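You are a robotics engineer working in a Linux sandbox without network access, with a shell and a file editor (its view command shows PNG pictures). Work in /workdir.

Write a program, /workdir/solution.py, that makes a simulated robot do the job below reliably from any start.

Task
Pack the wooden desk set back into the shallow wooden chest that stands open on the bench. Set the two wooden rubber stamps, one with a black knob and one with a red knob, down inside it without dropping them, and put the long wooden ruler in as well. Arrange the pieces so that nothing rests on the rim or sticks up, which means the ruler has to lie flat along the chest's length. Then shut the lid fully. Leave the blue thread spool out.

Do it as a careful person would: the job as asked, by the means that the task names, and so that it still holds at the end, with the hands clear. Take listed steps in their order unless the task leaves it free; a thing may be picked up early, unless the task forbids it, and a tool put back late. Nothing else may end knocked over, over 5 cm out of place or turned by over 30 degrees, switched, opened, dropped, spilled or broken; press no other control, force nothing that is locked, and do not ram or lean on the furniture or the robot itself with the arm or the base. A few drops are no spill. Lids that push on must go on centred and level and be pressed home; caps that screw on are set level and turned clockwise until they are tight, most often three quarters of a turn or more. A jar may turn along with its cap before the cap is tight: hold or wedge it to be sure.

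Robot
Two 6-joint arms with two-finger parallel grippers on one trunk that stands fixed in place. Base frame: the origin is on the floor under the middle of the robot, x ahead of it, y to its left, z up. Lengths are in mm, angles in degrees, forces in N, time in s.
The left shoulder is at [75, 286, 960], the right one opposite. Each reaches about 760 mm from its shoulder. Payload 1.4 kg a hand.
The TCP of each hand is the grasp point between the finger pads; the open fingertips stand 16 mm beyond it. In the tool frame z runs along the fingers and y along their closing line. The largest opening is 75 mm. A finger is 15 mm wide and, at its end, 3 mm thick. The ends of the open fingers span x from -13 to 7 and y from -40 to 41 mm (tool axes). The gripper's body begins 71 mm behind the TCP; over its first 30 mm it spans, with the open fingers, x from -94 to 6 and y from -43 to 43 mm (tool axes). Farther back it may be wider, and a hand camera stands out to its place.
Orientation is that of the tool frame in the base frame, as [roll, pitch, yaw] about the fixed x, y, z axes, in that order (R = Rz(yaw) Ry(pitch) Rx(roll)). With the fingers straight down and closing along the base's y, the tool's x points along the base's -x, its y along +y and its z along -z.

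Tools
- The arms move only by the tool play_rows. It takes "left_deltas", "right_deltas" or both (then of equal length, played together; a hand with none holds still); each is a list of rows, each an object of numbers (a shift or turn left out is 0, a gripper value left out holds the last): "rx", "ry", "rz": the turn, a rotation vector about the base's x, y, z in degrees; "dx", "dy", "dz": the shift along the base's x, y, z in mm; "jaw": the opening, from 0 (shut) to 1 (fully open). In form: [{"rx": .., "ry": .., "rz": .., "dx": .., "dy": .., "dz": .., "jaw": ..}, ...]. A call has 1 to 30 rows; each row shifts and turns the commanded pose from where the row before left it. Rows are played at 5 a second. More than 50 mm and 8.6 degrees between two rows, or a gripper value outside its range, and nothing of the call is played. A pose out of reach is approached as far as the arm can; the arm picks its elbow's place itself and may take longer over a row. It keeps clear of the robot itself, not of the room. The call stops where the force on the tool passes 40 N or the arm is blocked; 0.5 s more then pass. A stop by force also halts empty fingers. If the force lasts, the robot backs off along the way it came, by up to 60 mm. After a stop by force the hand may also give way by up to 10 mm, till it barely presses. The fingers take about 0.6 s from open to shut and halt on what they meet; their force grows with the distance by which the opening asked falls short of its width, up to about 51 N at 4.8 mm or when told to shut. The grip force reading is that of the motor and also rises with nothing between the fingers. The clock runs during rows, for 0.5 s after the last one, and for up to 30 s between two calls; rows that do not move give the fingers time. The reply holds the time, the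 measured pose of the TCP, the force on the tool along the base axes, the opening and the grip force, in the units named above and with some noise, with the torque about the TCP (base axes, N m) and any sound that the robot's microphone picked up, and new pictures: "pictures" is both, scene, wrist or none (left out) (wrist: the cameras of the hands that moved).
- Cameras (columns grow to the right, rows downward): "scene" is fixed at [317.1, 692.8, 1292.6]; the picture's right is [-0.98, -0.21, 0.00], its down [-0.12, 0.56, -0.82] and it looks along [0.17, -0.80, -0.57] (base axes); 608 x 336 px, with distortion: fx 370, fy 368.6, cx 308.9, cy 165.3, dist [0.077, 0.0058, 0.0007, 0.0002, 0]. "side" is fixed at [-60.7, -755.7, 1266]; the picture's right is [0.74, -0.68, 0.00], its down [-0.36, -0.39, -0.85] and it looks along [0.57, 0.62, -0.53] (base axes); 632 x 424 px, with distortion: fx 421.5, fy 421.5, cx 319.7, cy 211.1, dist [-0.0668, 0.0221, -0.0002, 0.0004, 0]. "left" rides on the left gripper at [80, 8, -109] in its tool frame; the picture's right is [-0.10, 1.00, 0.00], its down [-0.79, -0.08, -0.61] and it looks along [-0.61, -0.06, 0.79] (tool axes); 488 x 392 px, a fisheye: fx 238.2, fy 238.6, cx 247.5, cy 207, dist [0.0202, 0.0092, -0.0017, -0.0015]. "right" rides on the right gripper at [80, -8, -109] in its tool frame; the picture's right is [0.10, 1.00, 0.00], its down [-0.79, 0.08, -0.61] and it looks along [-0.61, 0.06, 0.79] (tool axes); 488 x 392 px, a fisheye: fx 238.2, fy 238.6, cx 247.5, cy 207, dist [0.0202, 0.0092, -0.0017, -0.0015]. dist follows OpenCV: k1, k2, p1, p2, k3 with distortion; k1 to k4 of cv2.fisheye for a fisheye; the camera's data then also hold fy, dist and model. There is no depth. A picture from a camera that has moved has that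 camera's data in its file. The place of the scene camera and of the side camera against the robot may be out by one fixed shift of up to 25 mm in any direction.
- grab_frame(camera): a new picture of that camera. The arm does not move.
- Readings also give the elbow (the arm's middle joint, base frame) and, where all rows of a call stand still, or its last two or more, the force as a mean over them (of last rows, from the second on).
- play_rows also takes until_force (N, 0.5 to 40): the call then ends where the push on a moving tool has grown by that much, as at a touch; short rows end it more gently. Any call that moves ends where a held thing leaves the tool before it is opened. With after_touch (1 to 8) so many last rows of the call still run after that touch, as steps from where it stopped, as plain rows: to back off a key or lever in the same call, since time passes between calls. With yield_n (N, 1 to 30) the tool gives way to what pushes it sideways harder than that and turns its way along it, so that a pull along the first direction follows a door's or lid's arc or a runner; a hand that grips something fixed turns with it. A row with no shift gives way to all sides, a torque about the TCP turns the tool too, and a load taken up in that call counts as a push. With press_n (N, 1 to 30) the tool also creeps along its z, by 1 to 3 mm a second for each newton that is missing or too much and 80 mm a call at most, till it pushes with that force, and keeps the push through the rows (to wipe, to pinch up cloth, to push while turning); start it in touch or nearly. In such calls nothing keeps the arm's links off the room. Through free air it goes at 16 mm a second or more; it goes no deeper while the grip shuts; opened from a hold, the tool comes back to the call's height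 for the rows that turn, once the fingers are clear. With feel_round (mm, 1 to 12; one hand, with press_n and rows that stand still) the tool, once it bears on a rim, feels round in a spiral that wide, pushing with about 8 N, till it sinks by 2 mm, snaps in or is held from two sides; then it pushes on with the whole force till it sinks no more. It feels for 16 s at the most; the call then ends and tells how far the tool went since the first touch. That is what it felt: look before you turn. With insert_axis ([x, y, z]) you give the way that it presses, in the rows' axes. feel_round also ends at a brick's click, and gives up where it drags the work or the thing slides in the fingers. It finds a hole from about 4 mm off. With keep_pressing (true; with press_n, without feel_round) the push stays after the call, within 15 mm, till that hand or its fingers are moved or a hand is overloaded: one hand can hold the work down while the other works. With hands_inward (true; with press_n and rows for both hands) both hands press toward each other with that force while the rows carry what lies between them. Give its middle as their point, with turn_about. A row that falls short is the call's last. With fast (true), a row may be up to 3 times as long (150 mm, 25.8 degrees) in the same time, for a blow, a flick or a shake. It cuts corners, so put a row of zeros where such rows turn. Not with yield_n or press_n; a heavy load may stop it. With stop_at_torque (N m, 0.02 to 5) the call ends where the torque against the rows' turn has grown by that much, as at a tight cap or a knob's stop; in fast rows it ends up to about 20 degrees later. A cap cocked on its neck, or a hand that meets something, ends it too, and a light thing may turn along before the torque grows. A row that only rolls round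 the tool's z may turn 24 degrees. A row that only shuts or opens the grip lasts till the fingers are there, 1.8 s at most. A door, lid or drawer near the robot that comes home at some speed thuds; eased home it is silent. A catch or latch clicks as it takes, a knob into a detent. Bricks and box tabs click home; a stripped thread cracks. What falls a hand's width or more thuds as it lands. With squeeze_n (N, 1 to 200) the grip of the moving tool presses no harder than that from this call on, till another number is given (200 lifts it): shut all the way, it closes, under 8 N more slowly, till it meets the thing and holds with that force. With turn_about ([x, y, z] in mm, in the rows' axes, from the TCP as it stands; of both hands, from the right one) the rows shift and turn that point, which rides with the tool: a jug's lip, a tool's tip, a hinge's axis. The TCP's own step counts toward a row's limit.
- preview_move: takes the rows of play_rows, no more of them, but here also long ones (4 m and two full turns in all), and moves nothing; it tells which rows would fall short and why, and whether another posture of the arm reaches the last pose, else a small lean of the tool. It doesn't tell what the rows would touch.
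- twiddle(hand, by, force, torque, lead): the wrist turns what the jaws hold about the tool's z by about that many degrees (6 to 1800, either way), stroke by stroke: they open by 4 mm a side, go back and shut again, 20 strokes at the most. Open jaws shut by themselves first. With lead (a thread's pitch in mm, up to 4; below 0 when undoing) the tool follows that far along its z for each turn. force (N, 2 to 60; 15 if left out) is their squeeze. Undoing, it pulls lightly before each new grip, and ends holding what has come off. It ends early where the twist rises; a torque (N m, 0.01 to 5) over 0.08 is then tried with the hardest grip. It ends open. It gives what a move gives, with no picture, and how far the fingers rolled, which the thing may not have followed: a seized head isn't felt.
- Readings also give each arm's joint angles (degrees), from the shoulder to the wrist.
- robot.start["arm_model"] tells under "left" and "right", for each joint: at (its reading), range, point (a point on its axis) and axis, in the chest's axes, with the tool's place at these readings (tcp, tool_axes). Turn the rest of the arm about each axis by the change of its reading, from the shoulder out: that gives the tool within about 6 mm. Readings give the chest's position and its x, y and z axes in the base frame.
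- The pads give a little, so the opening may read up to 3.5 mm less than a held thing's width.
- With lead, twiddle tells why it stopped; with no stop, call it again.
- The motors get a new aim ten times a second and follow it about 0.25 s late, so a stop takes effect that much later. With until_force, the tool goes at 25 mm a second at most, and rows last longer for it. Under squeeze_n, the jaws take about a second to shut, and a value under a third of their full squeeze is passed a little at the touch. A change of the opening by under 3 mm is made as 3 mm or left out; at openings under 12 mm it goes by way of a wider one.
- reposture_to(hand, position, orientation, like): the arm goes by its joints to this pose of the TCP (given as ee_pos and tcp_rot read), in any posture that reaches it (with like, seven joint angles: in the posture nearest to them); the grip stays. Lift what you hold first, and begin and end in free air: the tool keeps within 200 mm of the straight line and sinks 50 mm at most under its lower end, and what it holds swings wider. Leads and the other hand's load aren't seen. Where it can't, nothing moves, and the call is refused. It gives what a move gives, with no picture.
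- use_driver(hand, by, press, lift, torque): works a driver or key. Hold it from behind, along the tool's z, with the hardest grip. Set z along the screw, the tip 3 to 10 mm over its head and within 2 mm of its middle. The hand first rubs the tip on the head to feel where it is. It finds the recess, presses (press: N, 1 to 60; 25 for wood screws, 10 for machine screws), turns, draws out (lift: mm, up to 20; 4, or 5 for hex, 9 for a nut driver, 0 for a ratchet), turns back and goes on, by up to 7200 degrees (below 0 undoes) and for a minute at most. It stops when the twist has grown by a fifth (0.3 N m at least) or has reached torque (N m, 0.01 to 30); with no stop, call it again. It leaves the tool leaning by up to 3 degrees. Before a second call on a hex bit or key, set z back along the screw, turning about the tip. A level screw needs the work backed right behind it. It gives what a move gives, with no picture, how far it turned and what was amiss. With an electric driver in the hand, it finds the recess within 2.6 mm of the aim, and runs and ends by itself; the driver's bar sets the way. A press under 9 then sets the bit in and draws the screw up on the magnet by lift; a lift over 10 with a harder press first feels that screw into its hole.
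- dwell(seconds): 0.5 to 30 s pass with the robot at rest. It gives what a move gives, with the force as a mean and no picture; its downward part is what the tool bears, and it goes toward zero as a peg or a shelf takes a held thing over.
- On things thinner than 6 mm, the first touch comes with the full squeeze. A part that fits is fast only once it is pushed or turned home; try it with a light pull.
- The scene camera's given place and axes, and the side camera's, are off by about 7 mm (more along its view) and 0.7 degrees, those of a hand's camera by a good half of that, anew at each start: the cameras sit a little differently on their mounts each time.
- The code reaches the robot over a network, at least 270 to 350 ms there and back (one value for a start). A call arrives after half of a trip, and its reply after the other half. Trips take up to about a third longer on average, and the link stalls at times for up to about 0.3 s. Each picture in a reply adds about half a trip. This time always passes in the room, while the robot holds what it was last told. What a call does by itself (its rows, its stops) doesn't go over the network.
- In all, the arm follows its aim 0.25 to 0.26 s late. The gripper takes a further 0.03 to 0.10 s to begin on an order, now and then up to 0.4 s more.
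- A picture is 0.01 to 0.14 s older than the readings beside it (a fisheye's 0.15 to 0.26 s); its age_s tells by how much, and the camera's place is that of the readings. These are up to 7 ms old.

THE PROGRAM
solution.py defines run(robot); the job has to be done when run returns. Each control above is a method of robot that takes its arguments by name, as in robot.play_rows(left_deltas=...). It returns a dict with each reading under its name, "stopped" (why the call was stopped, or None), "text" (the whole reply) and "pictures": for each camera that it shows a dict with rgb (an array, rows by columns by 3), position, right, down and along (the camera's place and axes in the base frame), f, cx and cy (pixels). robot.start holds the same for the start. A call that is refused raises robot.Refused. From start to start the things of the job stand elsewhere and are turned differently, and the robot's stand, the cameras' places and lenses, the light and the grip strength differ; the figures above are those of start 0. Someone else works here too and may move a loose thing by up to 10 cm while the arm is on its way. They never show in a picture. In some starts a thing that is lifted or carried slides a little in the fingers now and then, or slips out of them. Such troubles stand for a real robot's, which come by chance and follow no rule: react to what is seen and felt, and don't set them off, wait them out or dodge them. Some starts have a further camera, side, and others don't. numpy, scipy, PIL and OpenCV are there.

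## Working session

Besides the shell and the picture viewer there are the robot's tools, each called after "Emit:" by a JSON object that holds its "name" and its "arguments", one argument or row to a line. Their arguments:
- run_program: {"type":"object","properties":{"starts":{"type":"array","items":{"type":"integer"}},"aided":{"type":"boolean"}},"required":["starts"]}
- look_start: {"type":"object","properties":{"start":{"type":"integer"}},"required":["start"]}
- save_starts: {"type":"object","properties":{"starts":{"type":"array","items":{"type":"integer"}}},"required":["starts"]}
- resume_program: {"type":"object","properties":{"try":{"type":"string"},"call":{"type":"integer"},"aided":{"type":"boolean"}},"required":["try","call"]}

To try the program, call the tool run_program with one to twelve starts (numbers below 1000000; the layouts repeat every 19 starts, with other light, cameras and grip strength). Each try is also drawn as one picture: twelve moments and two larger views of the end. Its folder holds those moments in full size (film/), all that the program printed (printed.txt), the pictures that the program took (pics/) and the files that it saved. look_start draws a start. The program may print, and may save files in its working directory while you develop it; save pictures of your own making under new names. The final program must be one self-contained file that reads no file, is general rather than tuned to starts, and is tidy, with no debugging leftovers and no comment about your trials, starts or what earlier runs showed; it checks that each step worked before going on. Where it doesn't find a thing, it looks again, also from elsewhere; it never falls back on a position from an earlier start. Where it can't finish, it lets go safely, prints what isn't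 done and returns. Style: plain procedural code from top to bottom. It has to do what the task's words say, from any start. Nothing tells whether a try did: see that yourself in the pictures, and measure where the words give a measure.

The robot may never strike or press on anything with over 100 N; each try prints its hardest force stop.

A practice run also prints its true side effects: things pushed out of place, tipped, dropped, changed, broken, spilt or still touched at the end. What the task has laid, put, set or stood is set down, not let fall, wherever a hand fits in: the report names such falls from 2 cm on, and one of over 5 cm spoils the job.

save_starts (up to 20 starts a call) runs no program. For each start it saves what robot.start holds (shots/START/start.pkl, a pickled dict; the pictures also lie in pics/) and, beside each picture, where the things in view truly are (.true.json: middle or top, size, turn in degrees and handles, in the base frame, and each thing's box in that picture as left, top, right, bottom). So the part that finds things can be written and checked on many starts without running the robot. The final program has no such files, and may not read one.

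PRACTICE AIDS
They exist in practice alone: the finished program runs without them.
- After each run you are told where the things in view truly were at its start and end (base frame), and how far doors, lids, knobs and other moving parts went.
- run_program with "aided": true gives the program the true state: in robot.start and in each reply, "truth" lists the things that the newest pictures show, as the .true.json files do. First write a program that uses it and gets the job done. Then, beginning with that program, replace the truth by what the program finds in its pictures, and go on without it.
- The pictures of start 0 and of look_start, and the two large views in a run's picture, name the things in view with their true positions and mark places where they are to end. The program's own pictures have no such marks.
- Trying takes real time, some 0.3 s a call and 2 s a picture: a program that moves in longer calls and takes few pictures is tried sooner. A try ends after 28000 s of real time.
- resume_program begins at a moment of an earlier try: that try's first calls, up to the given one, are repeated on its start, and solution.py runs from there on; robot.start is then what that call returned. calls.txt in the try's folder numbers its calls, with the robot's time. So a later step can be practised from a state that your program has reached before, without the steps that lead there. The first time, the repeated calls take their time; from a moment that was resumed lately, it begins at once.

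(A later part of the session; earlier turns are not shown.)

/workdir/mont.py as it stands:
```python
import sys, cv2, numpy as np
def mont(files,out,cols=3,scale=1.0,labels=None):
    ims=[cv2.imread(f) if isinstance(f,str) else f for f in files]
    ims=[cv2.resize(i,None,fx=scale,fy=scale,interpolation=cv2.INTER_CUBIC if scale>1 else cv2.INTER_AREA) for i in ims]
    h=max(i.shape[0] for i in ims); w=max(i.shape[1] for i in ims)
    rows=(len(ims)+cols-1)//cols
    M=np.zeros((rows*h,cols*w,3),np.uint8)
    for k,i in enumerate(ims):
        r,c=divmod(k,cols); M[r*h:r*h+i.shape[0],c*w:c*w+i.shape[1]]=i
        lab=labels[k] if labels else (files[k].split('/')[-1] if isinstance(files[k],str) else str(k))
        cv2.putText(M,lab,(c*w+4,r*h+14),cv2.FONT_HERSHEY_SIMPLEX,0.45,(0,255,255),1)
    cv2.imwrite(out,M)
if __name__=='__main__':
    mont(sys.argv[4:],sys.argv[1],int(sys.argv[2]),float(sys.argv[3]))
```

View /workdir/v/a.png

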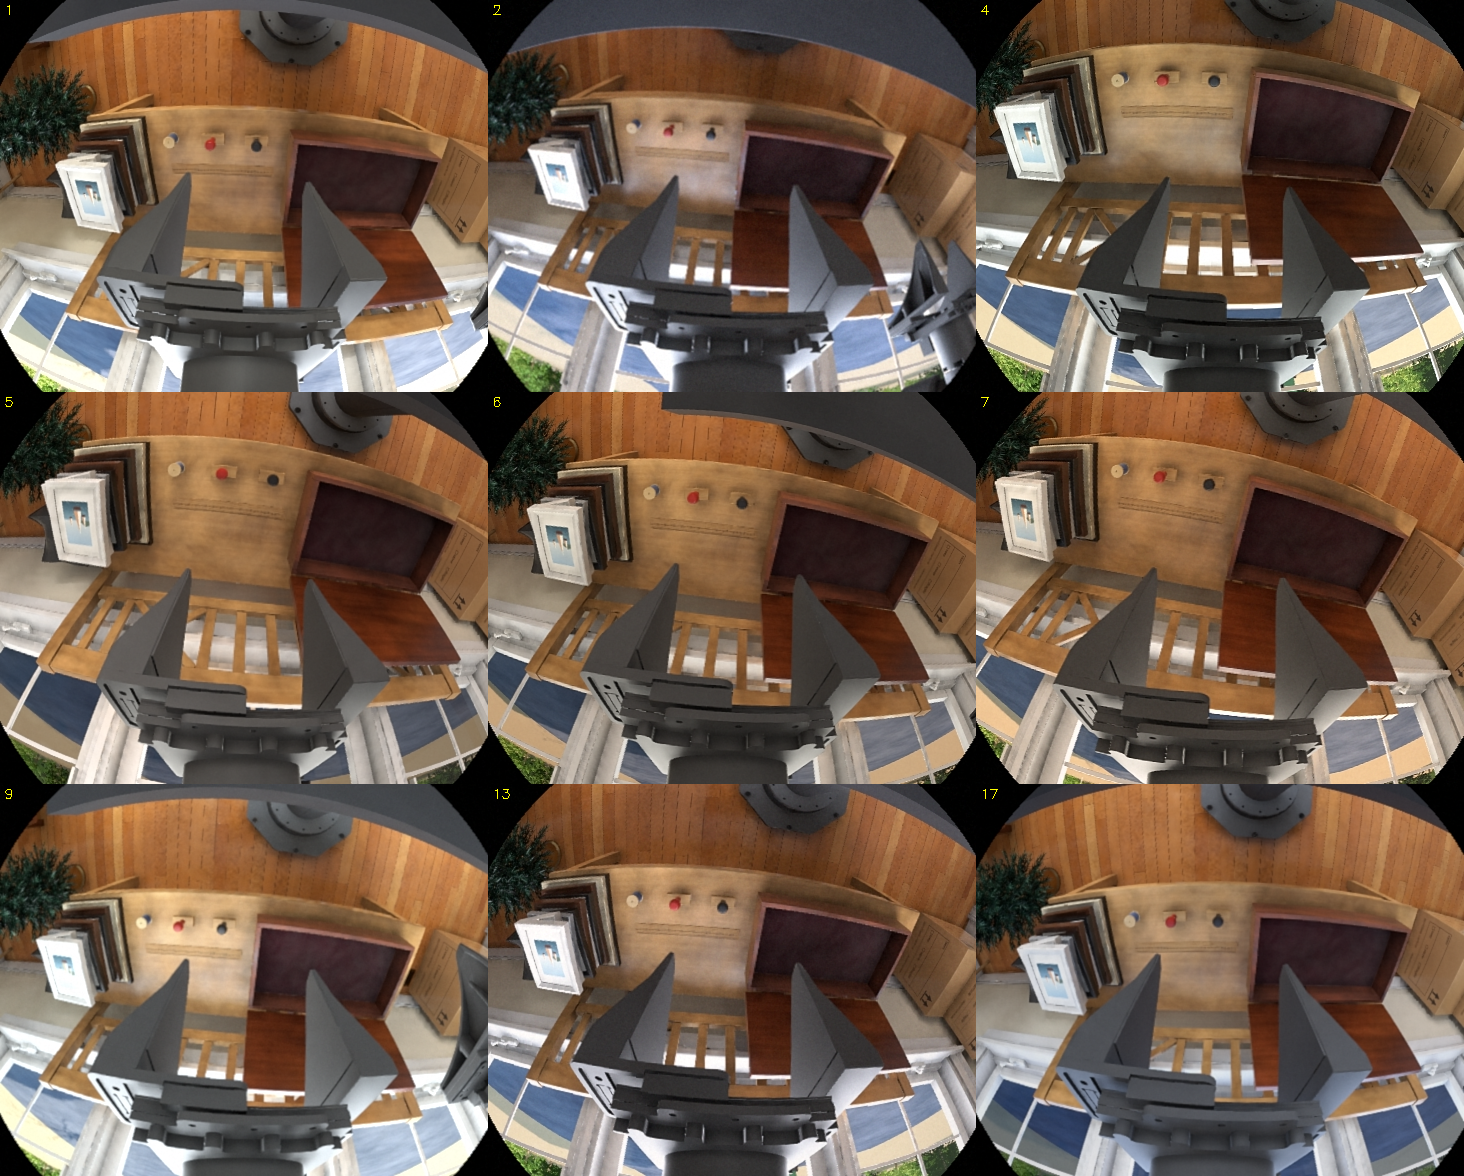

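View /workdir/v/b.png

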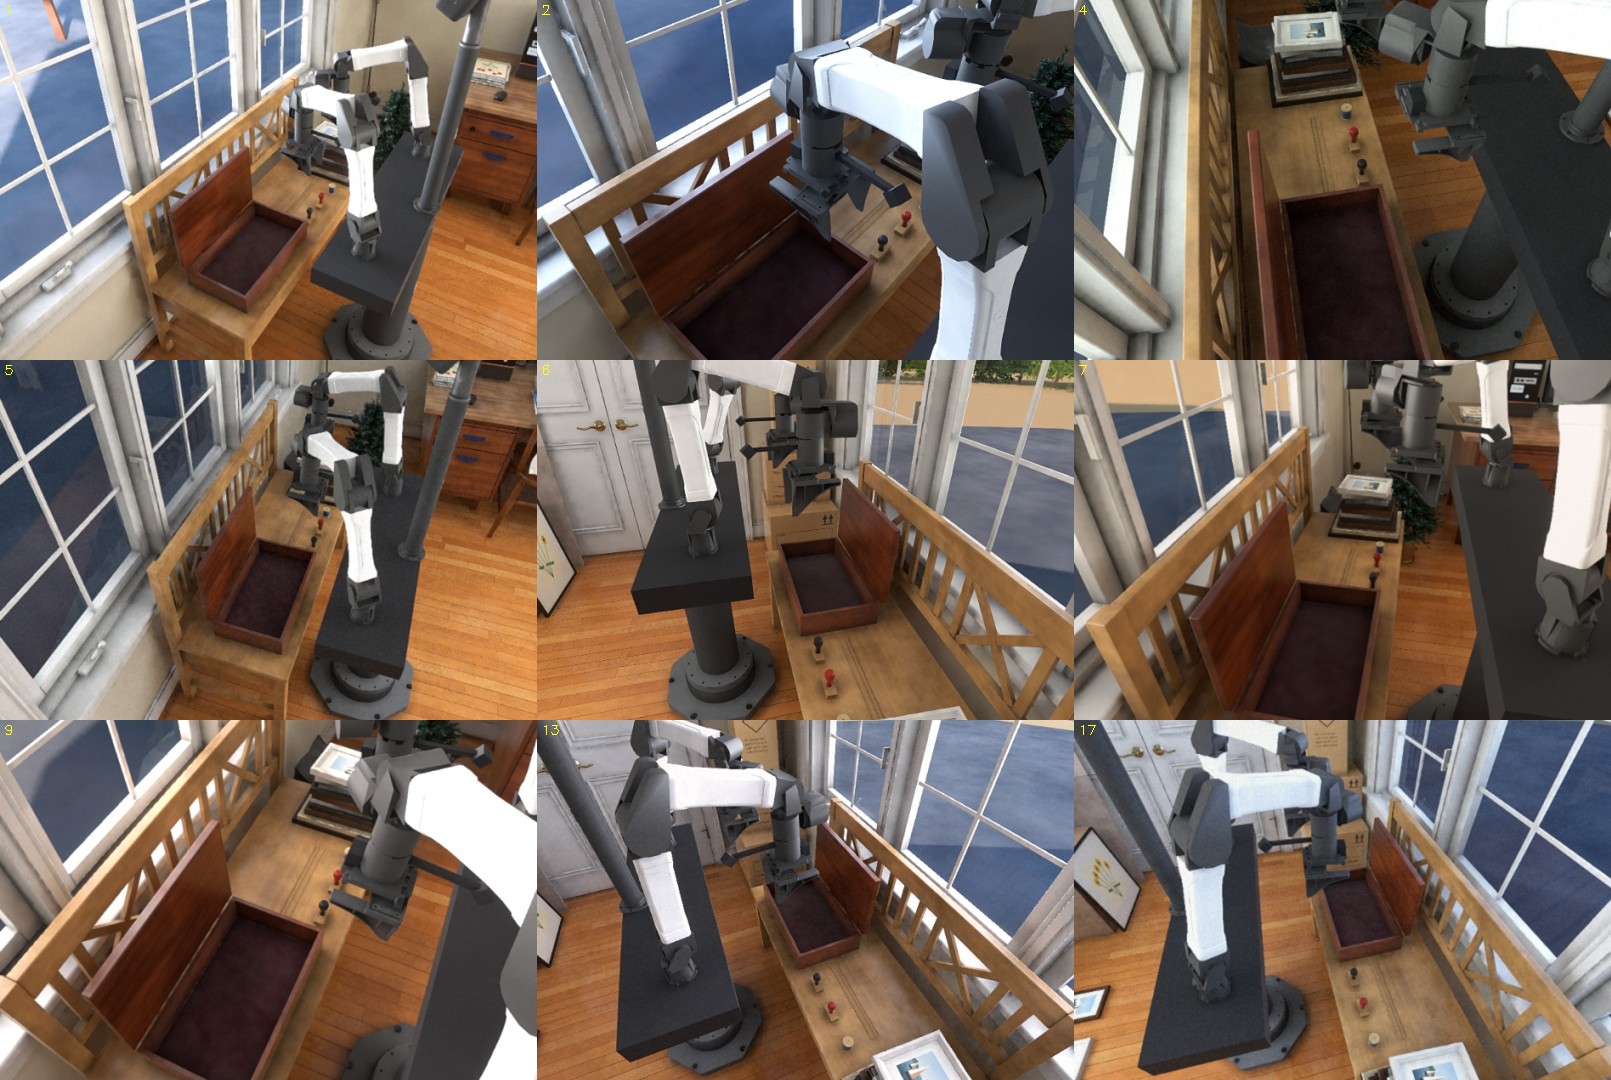

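```bash
cd /workdir; cat > base.py <<'E'
import pickle
import numpy as np
import cv2
from scipy.spatial.transform import Rotation as Rot

def rv(v): return Rot.from_rotvec(np.radians(v)).as_matrix()
def rvec(R): return np.degrees(Rot.from_matrix(R).as_rotvec())
DOWN=np.diag([-1.,1,-1])
def ori(yaw=0,lean=0,side=0):
    "lean: tip toward the body side (outward at yaw 0); side: tip toward tool +y"
    return rv([0,0,yaw])@rv([0,-lean,0])@rv([side,0,0])@DOWN
def pose(r,h):
    return np.array(r[h+'_ee_pos'],float),Rot.from_euler('xyz',r[h+'_tcp_rot'],degrees=True).as_matrix()
LOG=[]
class Dev:
    def __init__(s,robot):
        s.robot=robot; s.last=robot.start; LOG.append(('start',{},robot.start))
        s.cmd={h:pose(robot.start,h) for h in('left','right')}
    def call(s,name,**k):
        r=getattr(s.robot,name)(**k); LOG.append((name,dict(k,cmd=dict(s.cmd)),r))
        if 'left_ee_pos' in r or 'right_ee_pos' in r: s.last={**s.last,**r}
        return r
    def move(s,h,p=None,R=None,jaw=None,step=25,turn=6,still=0,**k):
        p0,R0=s.cmd[h]
        p=p0 if p is None else np.array(p,float); R=R0 if R is None else R
        w=rvec(R@R0.T); d=p-p0
        n=max(1,int(np.ceil(max(np.linalg.norm(d)/step,np.linalg.norm(w)/turn))))
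        row=dict(zip(('dx','dy','dz','rx','ry','rz'),map(float,np.r_[d,w]/n)))
        if jaw is not None: row['jaw']=jaw
        rows=[row]*n+[{'dx':0.}]*still
        s.cmd[h]=(p,R)
        while rows:
            kk=dict(k)
            if len(rows)>30: kk.pop('pictures',None)
            r=s.call('play_rows',**{h+'_deltas':rows[:30]},**kk); rows=rows[30:]
            if r['stopped']: print('STOP',r['stopped']); s.cmd[h]=pose(r,h); break
        pm,Rm=pose(r,h)
        print(h,'t',r['t'],'cmd',p.round(1),'err',(pm-p).round(1),rvec(Rm@R.T).round(1),'F',r[h+'_ft_force'],'T',r[h+'_wrist_torque'],'gap',r[h+'_finger_gap'],r[h+'_grasp_force'],'q',r[h+'_joint angles'])
        return r
    def save(s):
        pickle.dump(LOG,open('log.pkl','wb'))
E
cat > e1.py <<'E'
def run(robot):
    d=Dev(robot)
    try:
        P=[((340,-240,850),0,0,0),((380,-240,750),0,0,0),((420,-300,650),0,0,0),((420,-300,600),0,25,0),((460,-340,560),45,0,0),((470,-340,560),90,0,0),((470,-340,520),90,15,0),
           ((400,-200,700),60,0,0),((420,-50,700),45,10,0),((460,0,620),45,30,0),((380,-100,800),0,0,0),((380,-240,750),0,0,0),((380,-300,700),-45,0,0),((340,-300,850),0,0,0)]
        for p,y,l,s in P:
            r=d.move('right',p,ori(y,l,s),pictures='wrist',still=2)
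        print(r['text']); print(r.keys())
        r=d.move('right',jaw=0.45,pictures='wrist',still=4)
        r=d.move('right',jaw=0.0,pictures='wrist',still=4)
        P=[((350,85,850),0,0,0),((400,85,750),0,0,0),((420,200,700),-20,10,0),((450,150,650),-90,0,0),((350,200,850),0,0,0)]
        for p,y,l,s in P:
            r=d.move('left',p,ori(y,l,s),pictures='wrist',still=2)
        r=d.call('preview_move',left_deltas=[{'dx':500}]); print(r)
        r=d.call('grab_frame',camera='left'); print(r['text'], r.keys())
    finally:
        d.save()
E
cat base.py e1.py > solution.py
```

```text
(no output)
```

Emit:
{"name": "run_program", "arguments": {
  "starts": [0],
  "aided": true
}}

```text
start 0: the program ran to its end; ended at 60 s after 23 calls; force stops 0; side effects: none; picture: runs/002_start0/film.png
truly, at the start (base frame, mm): rubber stamp middle [440.0, -240.0, 492.0], turned -90.0 degrees; silverware chest top [540.0, 85.0, 468.0], turned -90.0 degrees; rubber stamp middle [440.0, -360.0, 492.0], turned -90.0 degrees; ruler middle [540.0, -340.0, 456.0], turned -90.0 degrees; silverware chest lid middle [693.0, 85.0, 681.0], turned to 92.0 degrees (shut 0.0, open 92.0)
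truly, at the end (base frame, mm): rubber stamp middle [440.0, -240.0, 492.0], turned -90.0 degrees; silverware chest top [540.0, 85.0, 468.0], turned -90.0 degrees; rubber stamp middle [440.0, -360.0, 492.0], turned -90.0 degrees; ruler middle [540.0, -340.0, 456.0], turned -90.0 degrees; silverware chest lid middle [693.0, 85.0, 681.0], turned to 92.0 degrees (shut 0.0, open 92.0); thread spool middle [440.0, -480.0, 477.0], turned -90.0 degrees; silverware chest middle [540.0, 85.0, 499.0], turned -90.0 degrees
truly, parts that move: silverware chest lid turns from 0 (shut) to 92 (open) degrees: 92 at the start, 92 to 92 on the way, 92 at the end
cmd [ 340. -300.  850.] err [-4.2 -0.1 -0.8] [ 0.   0.8 -0.3] F [-0.9, -0.1, -2.3] T [-0.01, 0.01, -0.05] gap 0.0 35.1 q [-0.1, 18.1, 0.0, 114.6, 48.1, 90.0, 0.3]
left t 45.6 cmd [350.  85. 850.] err [-1.6 -0.1  3.5] [-0.4 -0.1 -0. ] F [-2.1, 1.5, 0.2] T [-0.05, 0.02, 0.03] gap 75.1 0.1 q [32.8, 31.8, 0.0, 92.9, 54.9, 89.7, 32.8]
left t 48.1 cmd [400.  85. 750.] err [-3.  -0.6  3.8] [-0.3  0.1  0.1] F [-4.6, 1.6, 1.6] T [0.01, 0.06, 0.04] gap 75.1 0.1 q [29.4, 50.5, 0.0, 85.3, 44.1, 89.7, 29.5]
left t 50.7 cmd [420. 200. 700.] err [-3.2  0.1 -5.4] [0.6 0.5 0.2] F [3.5, -1.5, -2.4] T [0.03, 0.03, 0.03] gap 75.1 0.1 q [16.0, 48.3, 0.0, 106.7, 15.7, 89.8, -3.8]
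left t 54.5 cmd [450. 150. 650.] err [ 0.1 -0.6  3.8] [-0.4 -0.   0.4] F [-3.1, 2.5, 2.3] T [-0.06, 0.01, 0.02] gap 75.1 0.0 q [26.3, 64.4, 0.0, 84.7, 30.7, 89.6, -63.2]
left t 58.9 cmd [350. 200. 850.] err [-0.1 -2.2 -3.6] [-0.1  0.3 -0.5] F [3.7, -1.7, -1.2] T [-0.02, 0.01, -0.07] gap 75.1 0.0 q [17.0, 23.7, 0.0, 107.3, 49.3, 89.8, 16.5]
{'stopped': None, 'text': 'left hand would fall short: row 1 (row 1: joint 4 at its end (1 is at the shoulder); short by 322.0 mm and 0.0 degrees; no clear posture reaches the last pose from here)', 'left hand would fall short': 'row 1 (row 1: joint 4 at its end (1 is at the shoulder); short by 322.0 mm and 0.0 degrees; no clear posture reaches the last pose from here)', 'truth': [{'name': 'rubber stamp', 'centre': [440.0, -240.0, 492.0], 'size': [64.0, 30.0, 75.0], 'yaw': -90.0, 'tilt': 0, 'foot_top_z': [455.0, 530.0]}, {'name': 'silverware chest', 'top': [540.0, 85.0, 468.0], 'size': [420.0, 220.0], 'yaw': -90.0}, {'name': 'rubber stamp', 'centre': [440.0, -360.0, 492.0], 'size': [64.0, 30.0, 75.0], 'yaw': -90.0, 'tilt': 0, 'foot_top_z': [455.0, 530.0]}, {'name': 'ruler', 'centre': [540.0, -340.0, 456.0], 'size': [312.0, 34.0, 3.0], 'yaw': -90.0, 'tilt': 0, 'foot_top_z': [455.0, 458.0]}, {'name': 'silverware chest lid', 'centre': [693.0, 85.0, 681.0], 'handles': [[698.0, 85.0, 817.0]], 'moves': 'turns', 'axis': [0.0, 1.0, 0.0], 'pivot': [677.0, 85.0, 544.0], 'now': 92.0, 'shut_open': [0.0, 92.0]}, {'name': 'thread spool', 'centre': [440.0, -480.0, 477.0], 'size': [34.0, 32.0, 44.0], 'yaw': -90.0, 'tilt': 0, 'foot_top_z': [455.0, 499.0]}, {'name': 'silverware chest', 'centre': [540.0, 85.0, 499.0], 'size': [470.0, 270.0, 88.0], 'yaw': -90.0, 'tilt': 0, 'foot_top_z': [455.0, 543.0]}], 'pictures': {}}
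taken dict_keys(['stopped', 'text', 'taken', 'truth', 'pictures'])
```

```bash
cd /workdir; ls runs/002_start0 runs/002_start0/pics; cat runs/002_start0/printed.txt | cut -c1-600 | head -50; cat runs/002_start0/calls.txt | cut -c1-200 | head -8
```

```text
runs/002_start0:
calls.txt
film
film.png
log.pkl
pics
printed.txt
solution.py

runs/002_start0/pics:
000_left.json
000_left.png
000_right.json
000_right.png
000_scene.json
000_scene.png
000_side.json
000_side.png
001_right.json
001_right.png
002_right.json
002_right.png
003_right.json
003_right.png
005_right.json
005_right.png
006_right.json
006_right.png
008_right.json
008_right.png
009_right.json
009_right.png
010_right.json
010_right.png
012_right.json
012_right.png
013_right.json
013_right.png
015_right.json
015_right.png
016_right.json
016_right.png
018_right.json
018_right.png
019_right.json
019_right.png
021_right.json
021_right.png
022_right.json
022_right.png
023_left.json
023_left.png
025_left.json
025_left.png
026_left.json
026_left.png
028_left.json
028_left.png
029_left.json
029_left.png
032_left.json
032_left.png
right t 2.3 cmd [ 340. -240.  850.] err [1.8 2.3 4.7] [ 0.2 -0.5 -0.2] F [-0.1, 0.2, 2.1] T [0.04, 0.01, -0.01] gap 75.1 0.1 q [10.7, 18.7, 0.0, 112.1, 48.7, 89.9, 10.9]
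right t 4.7 cmd [ 380. -240.  750.] err [-2.3  2.5  3.9] [ 0.1  0.1 -0.3] F [-3.6, 0.1, 0.9] T [0.03, 0.02, -0.07] gap 75.1 0.1 q [9.7, 38.3, 0.0, 108.7, 33.0, 89.9, 10.0]
right t 7.1 cmd [ 420. -300.  650.] err [0.4 0.5 3.6] [ 0.  -0.5  0.1] F [-0.5, 0.3, 1.6] T [-0.04, 0.04, -0.07] gap 75.1 0.1 q [0.1, 59.7, 0.0, 96.3, 23.6, 90.0, 0.0]
right t 9.5 cmd [ 420. -300.  600.] err [5.  0.6 4.9] [ 0.  -0.6  0.1] F [0.6, 1.1, 2.1] T [0.04, 0.03, 0.03] gap 75.1 0.0 q [0.1, 61.0, 0.0, 121.4, -28.0, 90.0, 0.0]
right t 12.7 cmd [ 460. -340.  560.] err [2.6 0.9 4.2] [ 0.3 -0.7 -0.4] F [-3.2, -0.2, 2.1] T [0.02, 0.03, -0.01] gap 75.1 0.1 q [-1.2, 79.8, 0.0, 77.2, 22.3, 89.8, -45.8]
right t 15.7 cmd [ 470. -340.  560.] err [-7.7 -0.5 -4.9] [ 0.1  0.8 -0.3] F [1.6, 0.4, -3.6] T [0.01, -0.01, -0.01] gap 75.1 0.0 q [0.4, 78.5, 0.0, 84.9, 17.4, 89.9, -89.3]
right t 17.6 cmd [ 470. -340.  520.] err [ 0.9 -0.5  3.5] [-0.6 -0.4 -0.1] F [-2.9, 0.9, 3.1] T [-0.06, 0.01, 0.0] gap 75.1 0.0 q [-5.5, 84.4, 0.0, 78.3, 18.3, 75.6, -95.5]
right t 21.1 cmd [ 400. -200.  700.] err [-4.9  0.1 -3.3] [0.2 0.5 0.1] F [1.8, -0.2, -2.8] T [0.06, -0.02, 0.03] gap 75.1 0.0 q [21.0, 49.9, 0.0, 103.7, 26.7, 89.6, -39.1]
right t 23.8 cmd [420. -50. 700.] err [1.7 0.1 7.1] [ 0.4 -0.4  0.3] F [1.1, -0.6, 0.2] T [0.01, -0.03, 0.07] gap 75.1 0.1 q [35.0, 56.4, 0.0, 85.2, 28.0, 88.1, -10.1]
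right t 26.2 cmd [460.   0. 620.] err [ 0.9 -2.4  6. ] [-0.2 -0.2 -0.2] F [-1.5, -0.9, 1.0] T [-0.09, -0.03, 0.01] gap 75.1 0.0 q [35.9, 68.4, 0.0, 88.2, -6.3, 85.8, -8.0]
right t 29.4 cmd [ 380. -100.  800.] err [-3.3 -0.3 -7. ] [-0.7  1.   0.8] F [0.3, 0.1, -1.5] T [0.0, -0.03, 0.0] gap 75.1 0.0 q [29.1, 42.3, 0.0, 90.7, 48.3, 90.2, 28.3]
right t 32.0 cmd [ 380. -240.  750.] err [ 1.2 -0.2  1. ] [-0.4 -0.   0. ] F [1.9, 0.2, -1.1] T [-0.06, 0.02, -0.05] gap 75.1 0.1 q [9.5, 39.2, 0.0, 107.9, 33.0, 90.4, 9.5]
right t 35.0 cmd [ 380. -300.  700.] err [2.1 1.6 5.3] [-0.1 -0.8  0.5] F [0.0, 0.4, 2.3] T [0.03, 0.04, 0.05] gap 75.1 0.2 q [-4.7, 44.0, 0.0, 113.8, 21.4, 90.0, 39.7]
right t 38.0 cmd [ 340. -300.  850.] err [-5.1 -0.2 -2.4] [ 0.   0.8 -0.6] F [1.1, -1.4, -1.6] T [-0.01, 0.0, -0.05] gap 75.1 0.1 q [-0.2, 18.2, 0.0, 114.9, 47.8, 90.0, 0.5]
t: 38.0
left_ee_pos: [261.6, 72.9, 1002.9]
left_tcp_rot: [-179.4, -0.2, 179.8]
left_ft_force: [0.5, -0.5, -0.6]
left_mean force: [-0.24, -0.18, -0.03]
left_wrist_torque: [0.0, -0.01, 0.01]
left_finger_gap: 75.1
left_grasp_force: 0.1
left_joint angles: [42.5, 13.7, 0.0, 84.0, 82.0, 89.5, 42.3]
left_elbow: [121.3, 244.0, 1216.1]
right_ee_pos: [334.9, -300.2, 847.6]
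right_tcp_rot: [-180.0, -0.8, 179.4]
right_ft_force: [1.1, -1.4, -1.6]
right_mean force: [0.47, -0.14, -2.08]
right_wrist_torque: [-0.01, 0.0, -0.05]
right_finger_gap: 75.1
right_grasp_force: 0.1
right_joint angles: [-0.2, 18.2, 0.0, 114.9, 47.8, 90.0, 0.5]
right_elbow: [163.1, -300.0, 1210.9]
right joints allow a turn about the tool's z of: [120.0, -120.0]
chest position: [-0.0, -0.1, 959.9]
chest axes: [[1.0, 0.0, 0.0], [0.0, 1.0, 0.0], [0.0, 0.0, 1.0]]
dict_keys(['stopped', 'text', 't', 'left_ee_pos', 'left_tcp_rot', 'left_ft_force', 'left_mean force', 'left_wrist_torque', 'left_finger_gap', 'left_grasp_force', 'left_joint angles', 'left_elbow', 'right_ee_pos', 'right_tcp_rot', 'right_ft_force', 'right_mean force', 'right_wrist_torque', 'right_finger_gap', 'right_grasp_force', 'right_joint angles', 'right_elbow', "right joints allow a turn about the tool's z of", 'chest position', 'chest axes', 'truth', 'pictures'])
right t 40.5 cmd [ 340. -300.  850.] err [-4.6  0.2 -1.9] [ 0.   0.7 -0.4] F [1.0, -0.1, -2.4] T [0.0, 0.01, -0.1] gap 33.5 0.1 q [-0.1, 18.1, 0.0, 114.8, 47.7, 90.0, 0.3]
right t 42.6 cmd [ 340. -300.  850.] err [-4.2 -0.1 -0.8] [ 0.   0.8 -0.3] F [-0.9, -0.1, -2.3] T [-0.01, 0.01, -0.05] gap 0.0 35.1 q [-0.1, 18.1, 0.0, 114.6, 48.1, 90.0, 0.3]
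left t 45.6 cmd [350.  85. 850.] err [-1.6 -0.1  3.5] [-0.4 -0.1 -0. ] F [-2.1, 1.5, 0.2] T [-0.05, 0.02, 0.03] gap 75.1 0.1 q [32.8, 31.8, 0.0, 92.9, 54.9, 89.7, 32.8]
left t 48.1 cmd [400.  85. 750.] err [-3.  -0.6  3.8] [-0.3  0.1  0.1] F [-4.6, 1.6, 1.6] T [0.01, 0.06, 0.04] gap 75.1 0.1 q [29.4, 50.5, 0.0, 85.3, 44.1, 89.7, 29.5]
left t 50.7 cmd [420. 200. 700.] err [-3.2  0.1 -5.4] [0.6 0.5 0.2] F [3.5, -1.5, -2.4] T [0.03, 0.03, 0.03] gap 75.1 0.1 q [16.0, 48.3, 0.0, 106.7, 15.7, 89.8, -3.8]
left t 54.5 cmd [450. 150. 650.] err [ 0.1 -0.6  3.8] [-0.4 -0.   0.4] F [-3.1, 2.5, 2.3] T [-0.06, 0.01, 0.02] gap 75.1 0.0 q [26.3, 64.4, 0.0, 84.7, 30.7, 89.6, -63.2]
left t 58.9 cmd [350. 200. 850.] err [-0.1 -2.2 -3.6] [-0.1  0.3 -0.5] F [3.7, -1.7, -1.2] T [-0.02, 0.01, -0.07] gap 75.1 0.0 q [17.0, 23.7, 0.0, 107.3, 49.3, 89.8, 16.5]
{'stopped': None, 'text': 'left hand would fall short: row 1 (row 1: joint 4 at its end (1 is at the shoulder); short by 322.0 mm and 0.0 degrees; no clear posture reaches the last pose from here)', 'left hand would fall short': 'row 1 (row 1: joint 4 at its end (1 is at the shoulder); short by 322.0 mm and 0.0 degrees; no clear posture reaches the last pose from here)', 'truth': [{'name': 'rubber stamp', 'centre': [440.0, -240.0, 492.0], 'size': [64.0, 30.0, 75.0], 'yaw': -90.0, 'tilt': 0, 'foot_top_z': [455.0, 530.0]}, {'name': 'silverware chest', 'top': [540.0, 85.0, 468.0], 'size': [420.0,
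taken dict_keys(['stopped', 'text', 'taken', 'truth', 'pictures'])
1 2.3 s play_rows
2 4.7 s play_rows
3 7.1 s play_rows
4 9.5 s play_rows
5 12.7 s play_rows
6 15.7 s play_rows
7 17.6 s play_rows
8 21.1 s play_rows
```

```bash
cd /workdir; P=runs/002_start0/pics; python3 mont.py v/a.png 3 1.0 $P/00[2-9]_right.png $P/01[0-6]_right.png;  python3 mont.py v/b.png 3 1.0 $P/01[8-9]_right.png $P/02*_right.png $P/02*_left.png
```

```text
(no output)
```

View /workdir/v/a.png

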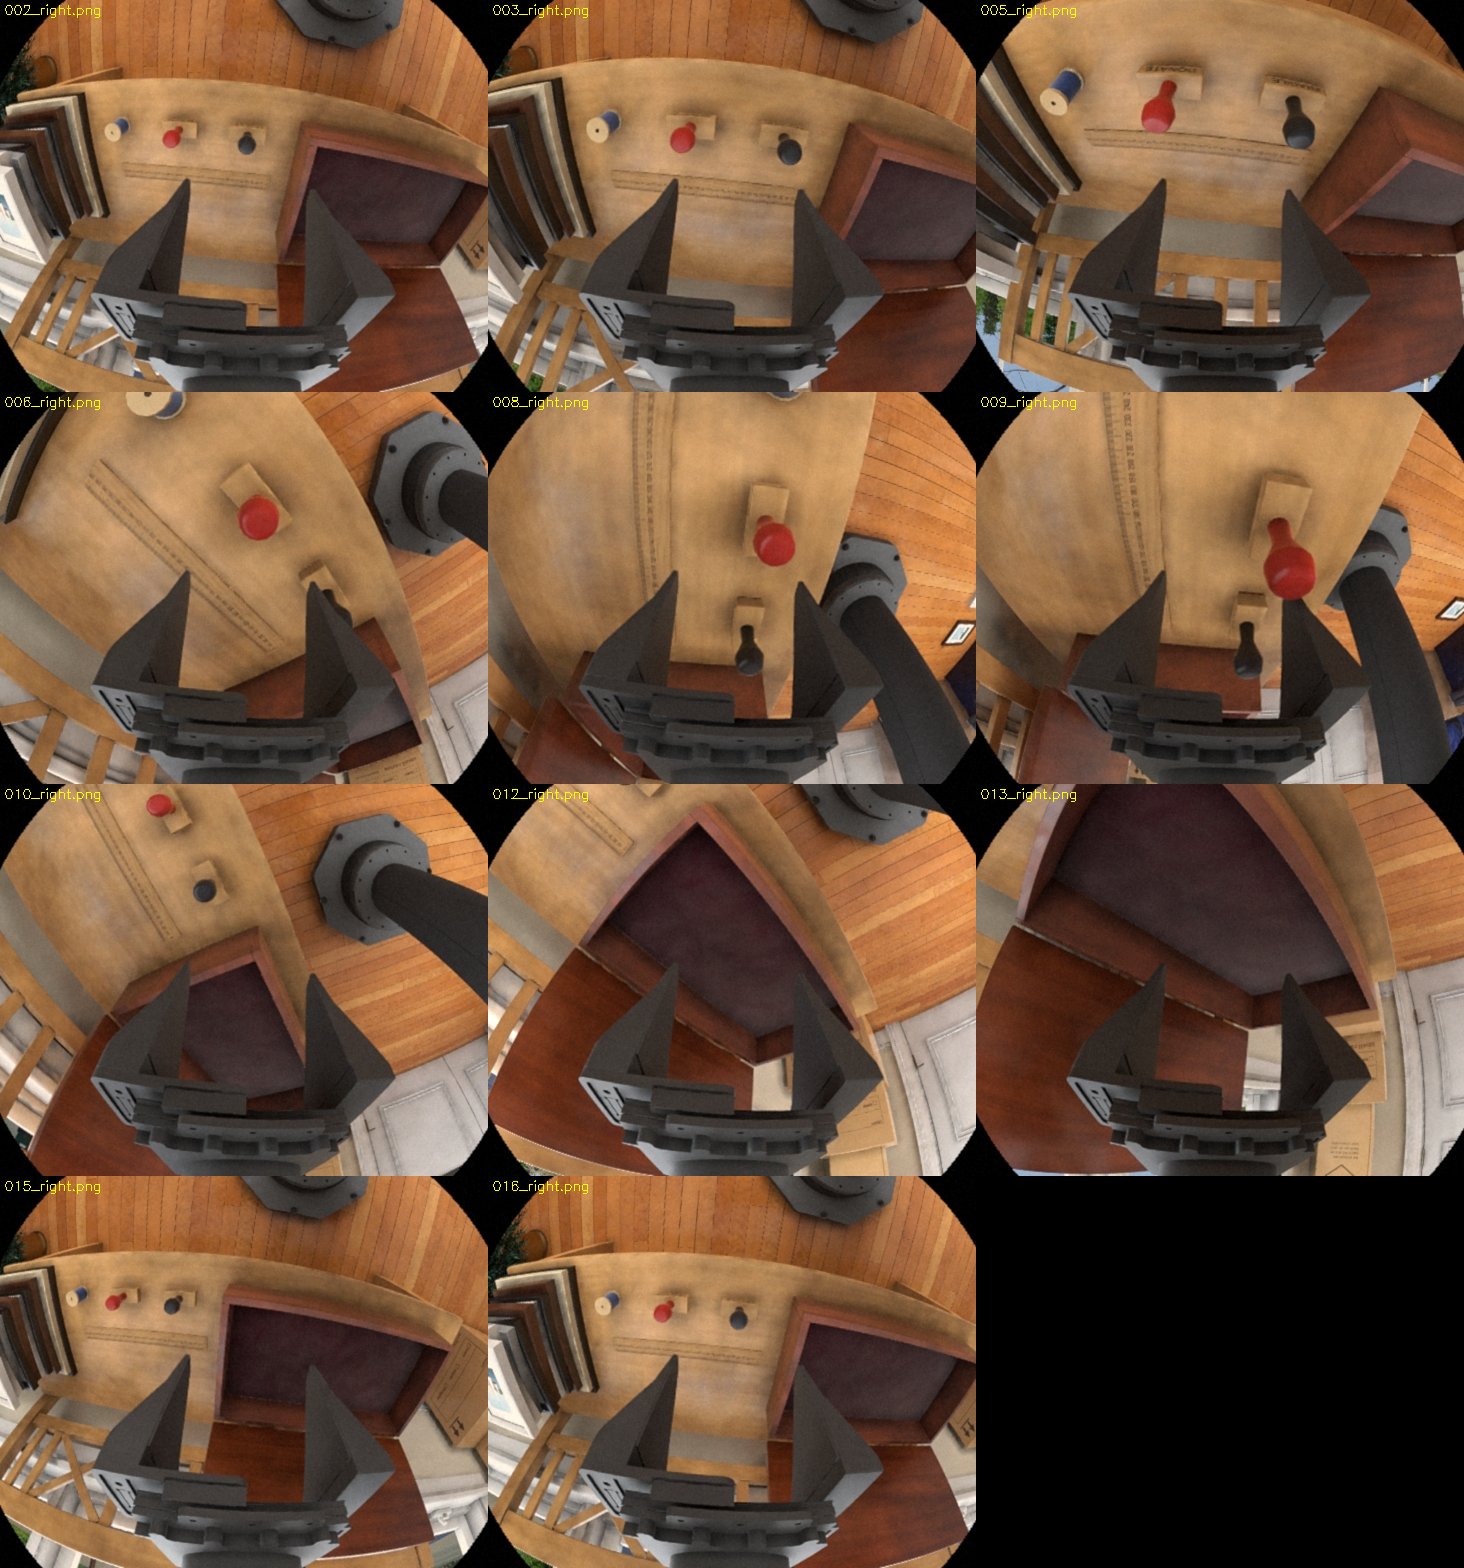

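View /workdir/v/b.png

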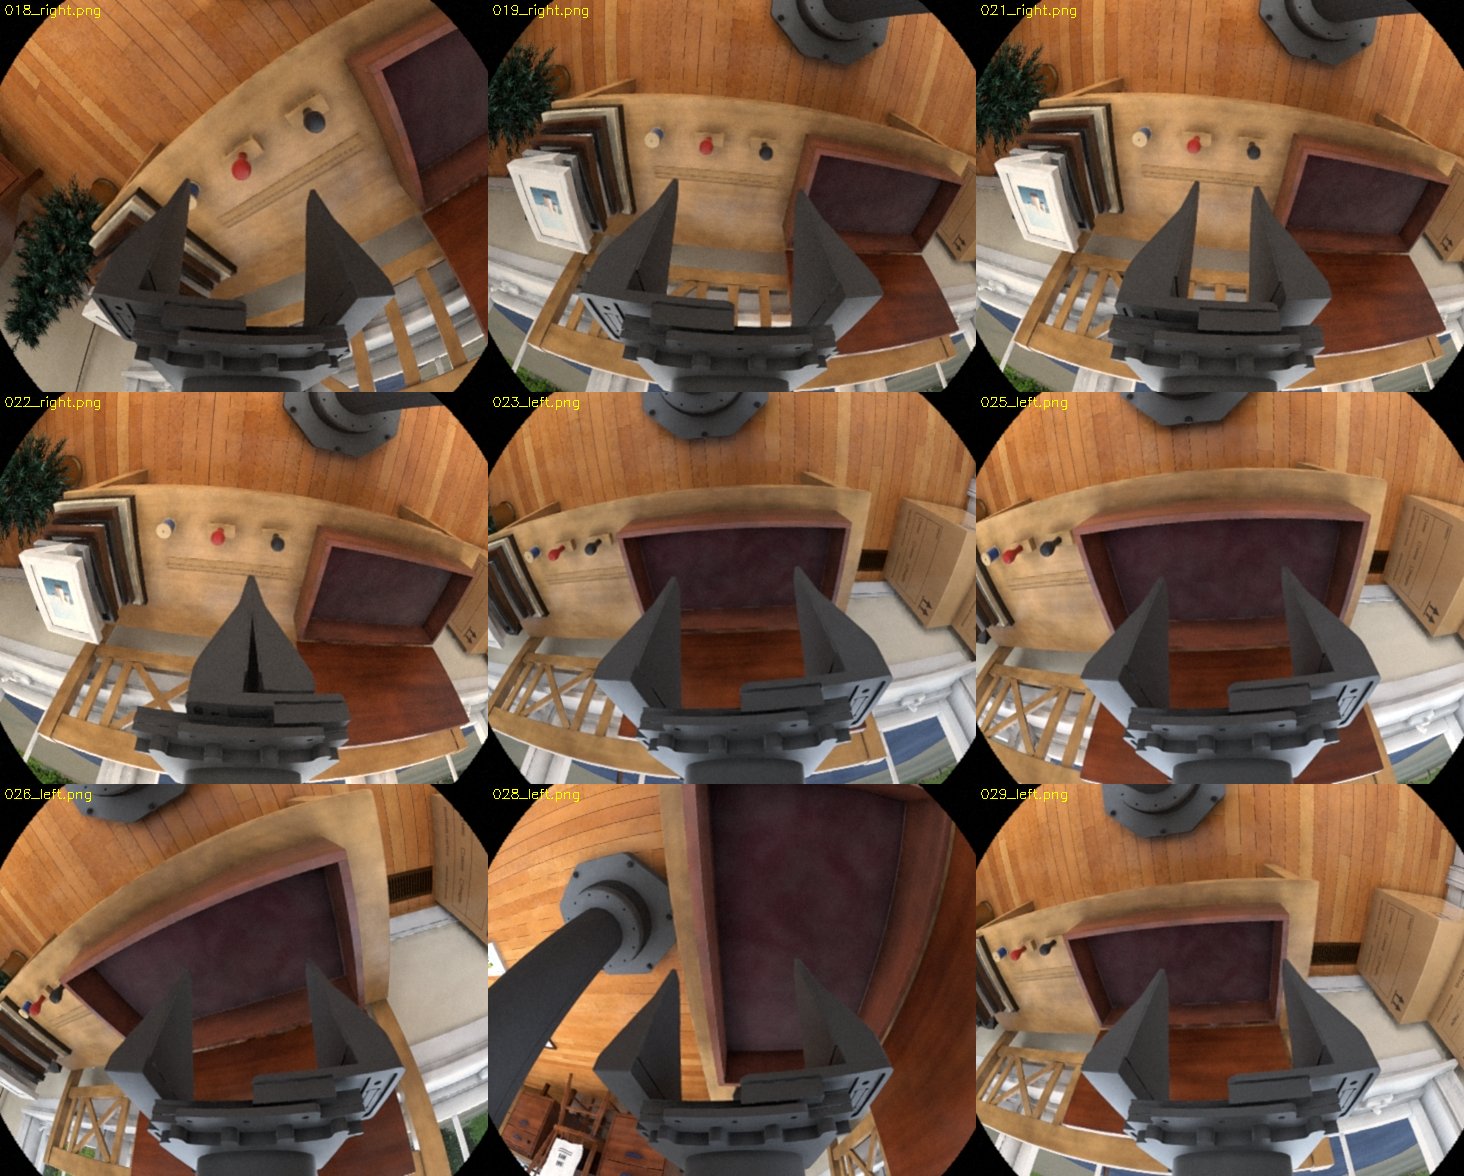

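```bash
cd /workdir; cat > vis.py <<'E'
import numpy as np, cv2, pickle
from base import *
from mont import mont
def cam(pic):
    R=np.array([pic['right'],pic['down'],pic['along']],float).T
    u,_,vt=np.linalg.svd(R)
    return np.array(pic['position'],float),u@vt
def proj(pic,P,c=None):
    t,R=c or cam(pic)
    X=(np.asarray(P,float)-t)@R
    k=pic['dist']
    if pic['model']=='fisheye':
        r=np.hypot(X[...,0],X[...,1])+1e-9; th=np.arctan2(r,X[...,2]); t2=th*th
        s=th*(1+t2*(k[0]+t2*(k[1]+t2*(k[2]+t2*k[3]))))/r
        return np.stack([pic['cx']+pic['f']*s*X[...,0],pic['cy']+pic['fy']*s*X[...,1]],-1)
    x,y=X[...,0]/X[...,2],X[...,1]/X[...,2]; r2=x*x+y*y; g=1+r2*(k[0]+r2*(k[1]+r2*k[4]))
    return np.stack([pic['cx']+pic['f']*(x*g+2*k[2]*x*y+k[3]*(r2+2*x*x)),pic['cy']+pic['fy']*(y*g+k[2]*(r2+2*y*y)+2*k[3]*x*y)],-1)
def boxedges(c,size,R=np.eye(3)):
    E=[]
    h=np.array(size)/2
    for a in range(3):
        for s1 in(-1,1):
            for s2 in(-1,1):
                p=np.zeros(3); p[(a+1)%3]=s1; p[(a+2)%3]=s2; q=p.copy(); p[a]=-1;q[a]=1
                E.append((np.array(c)+R@(p*h),np.array(c)+R@(q*h)))
    return E
def draw(img,pic,E,c=None,col=(0,255,0),sc=1,dots=False):
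    for a,b in E:
        uv=(proj(pic,np.linspace(a,b,30),c)+0.5)*sc-0.5
        if np.abs(uv).max()>1e4: continue
        if dots:
            for u in uv: cv2.circle(img,tuple((u*16).astype(int)),8,col,-1,cv2.LINE_AA,4)
        else: cv2.polylines(img,[(uv*16).astype(np.int32)],False,col,1,cv2.LINE_AA,4)
def bgr(pic,sc=1):
    i=np.ascontiguousarray(pic['rgb'][...,::-1])
    return cv2.resize(i,None,fx=sc,fy=sc,interpolation=cv2.INTER_CUBIC) if sc!=1 else i
def world(cx,cy):
    return boxedges((cx,cy,499),(270,470,88))+boxedges((cx,cy-425,456.5),(34,312,3))+boxedges((cx-100,cy-325,492.5),(30,64,75))+boxedges((cx-100,cy-445,492.5),(30,64,75))+boxedges((cx+153,cy,681),(274,470,20),rv([0,92,0]))
E
python3 - <<'E'
from vis import *
L=pickle.load(open('runs/002_start0/log.pkl','rb'))
ims=[]
for n,k,r in L:
    for c,p in r['pictures'].items():
        if c in('left','right'):
            i=bgr(p); draw(i,p,world(540,85)); ims.append(i)
mont([ims[k] for k in (0,1,3,5,7,8,10,11,14,19,20,21)],'v/a.png',3)
E
```

```text
(no output)
```

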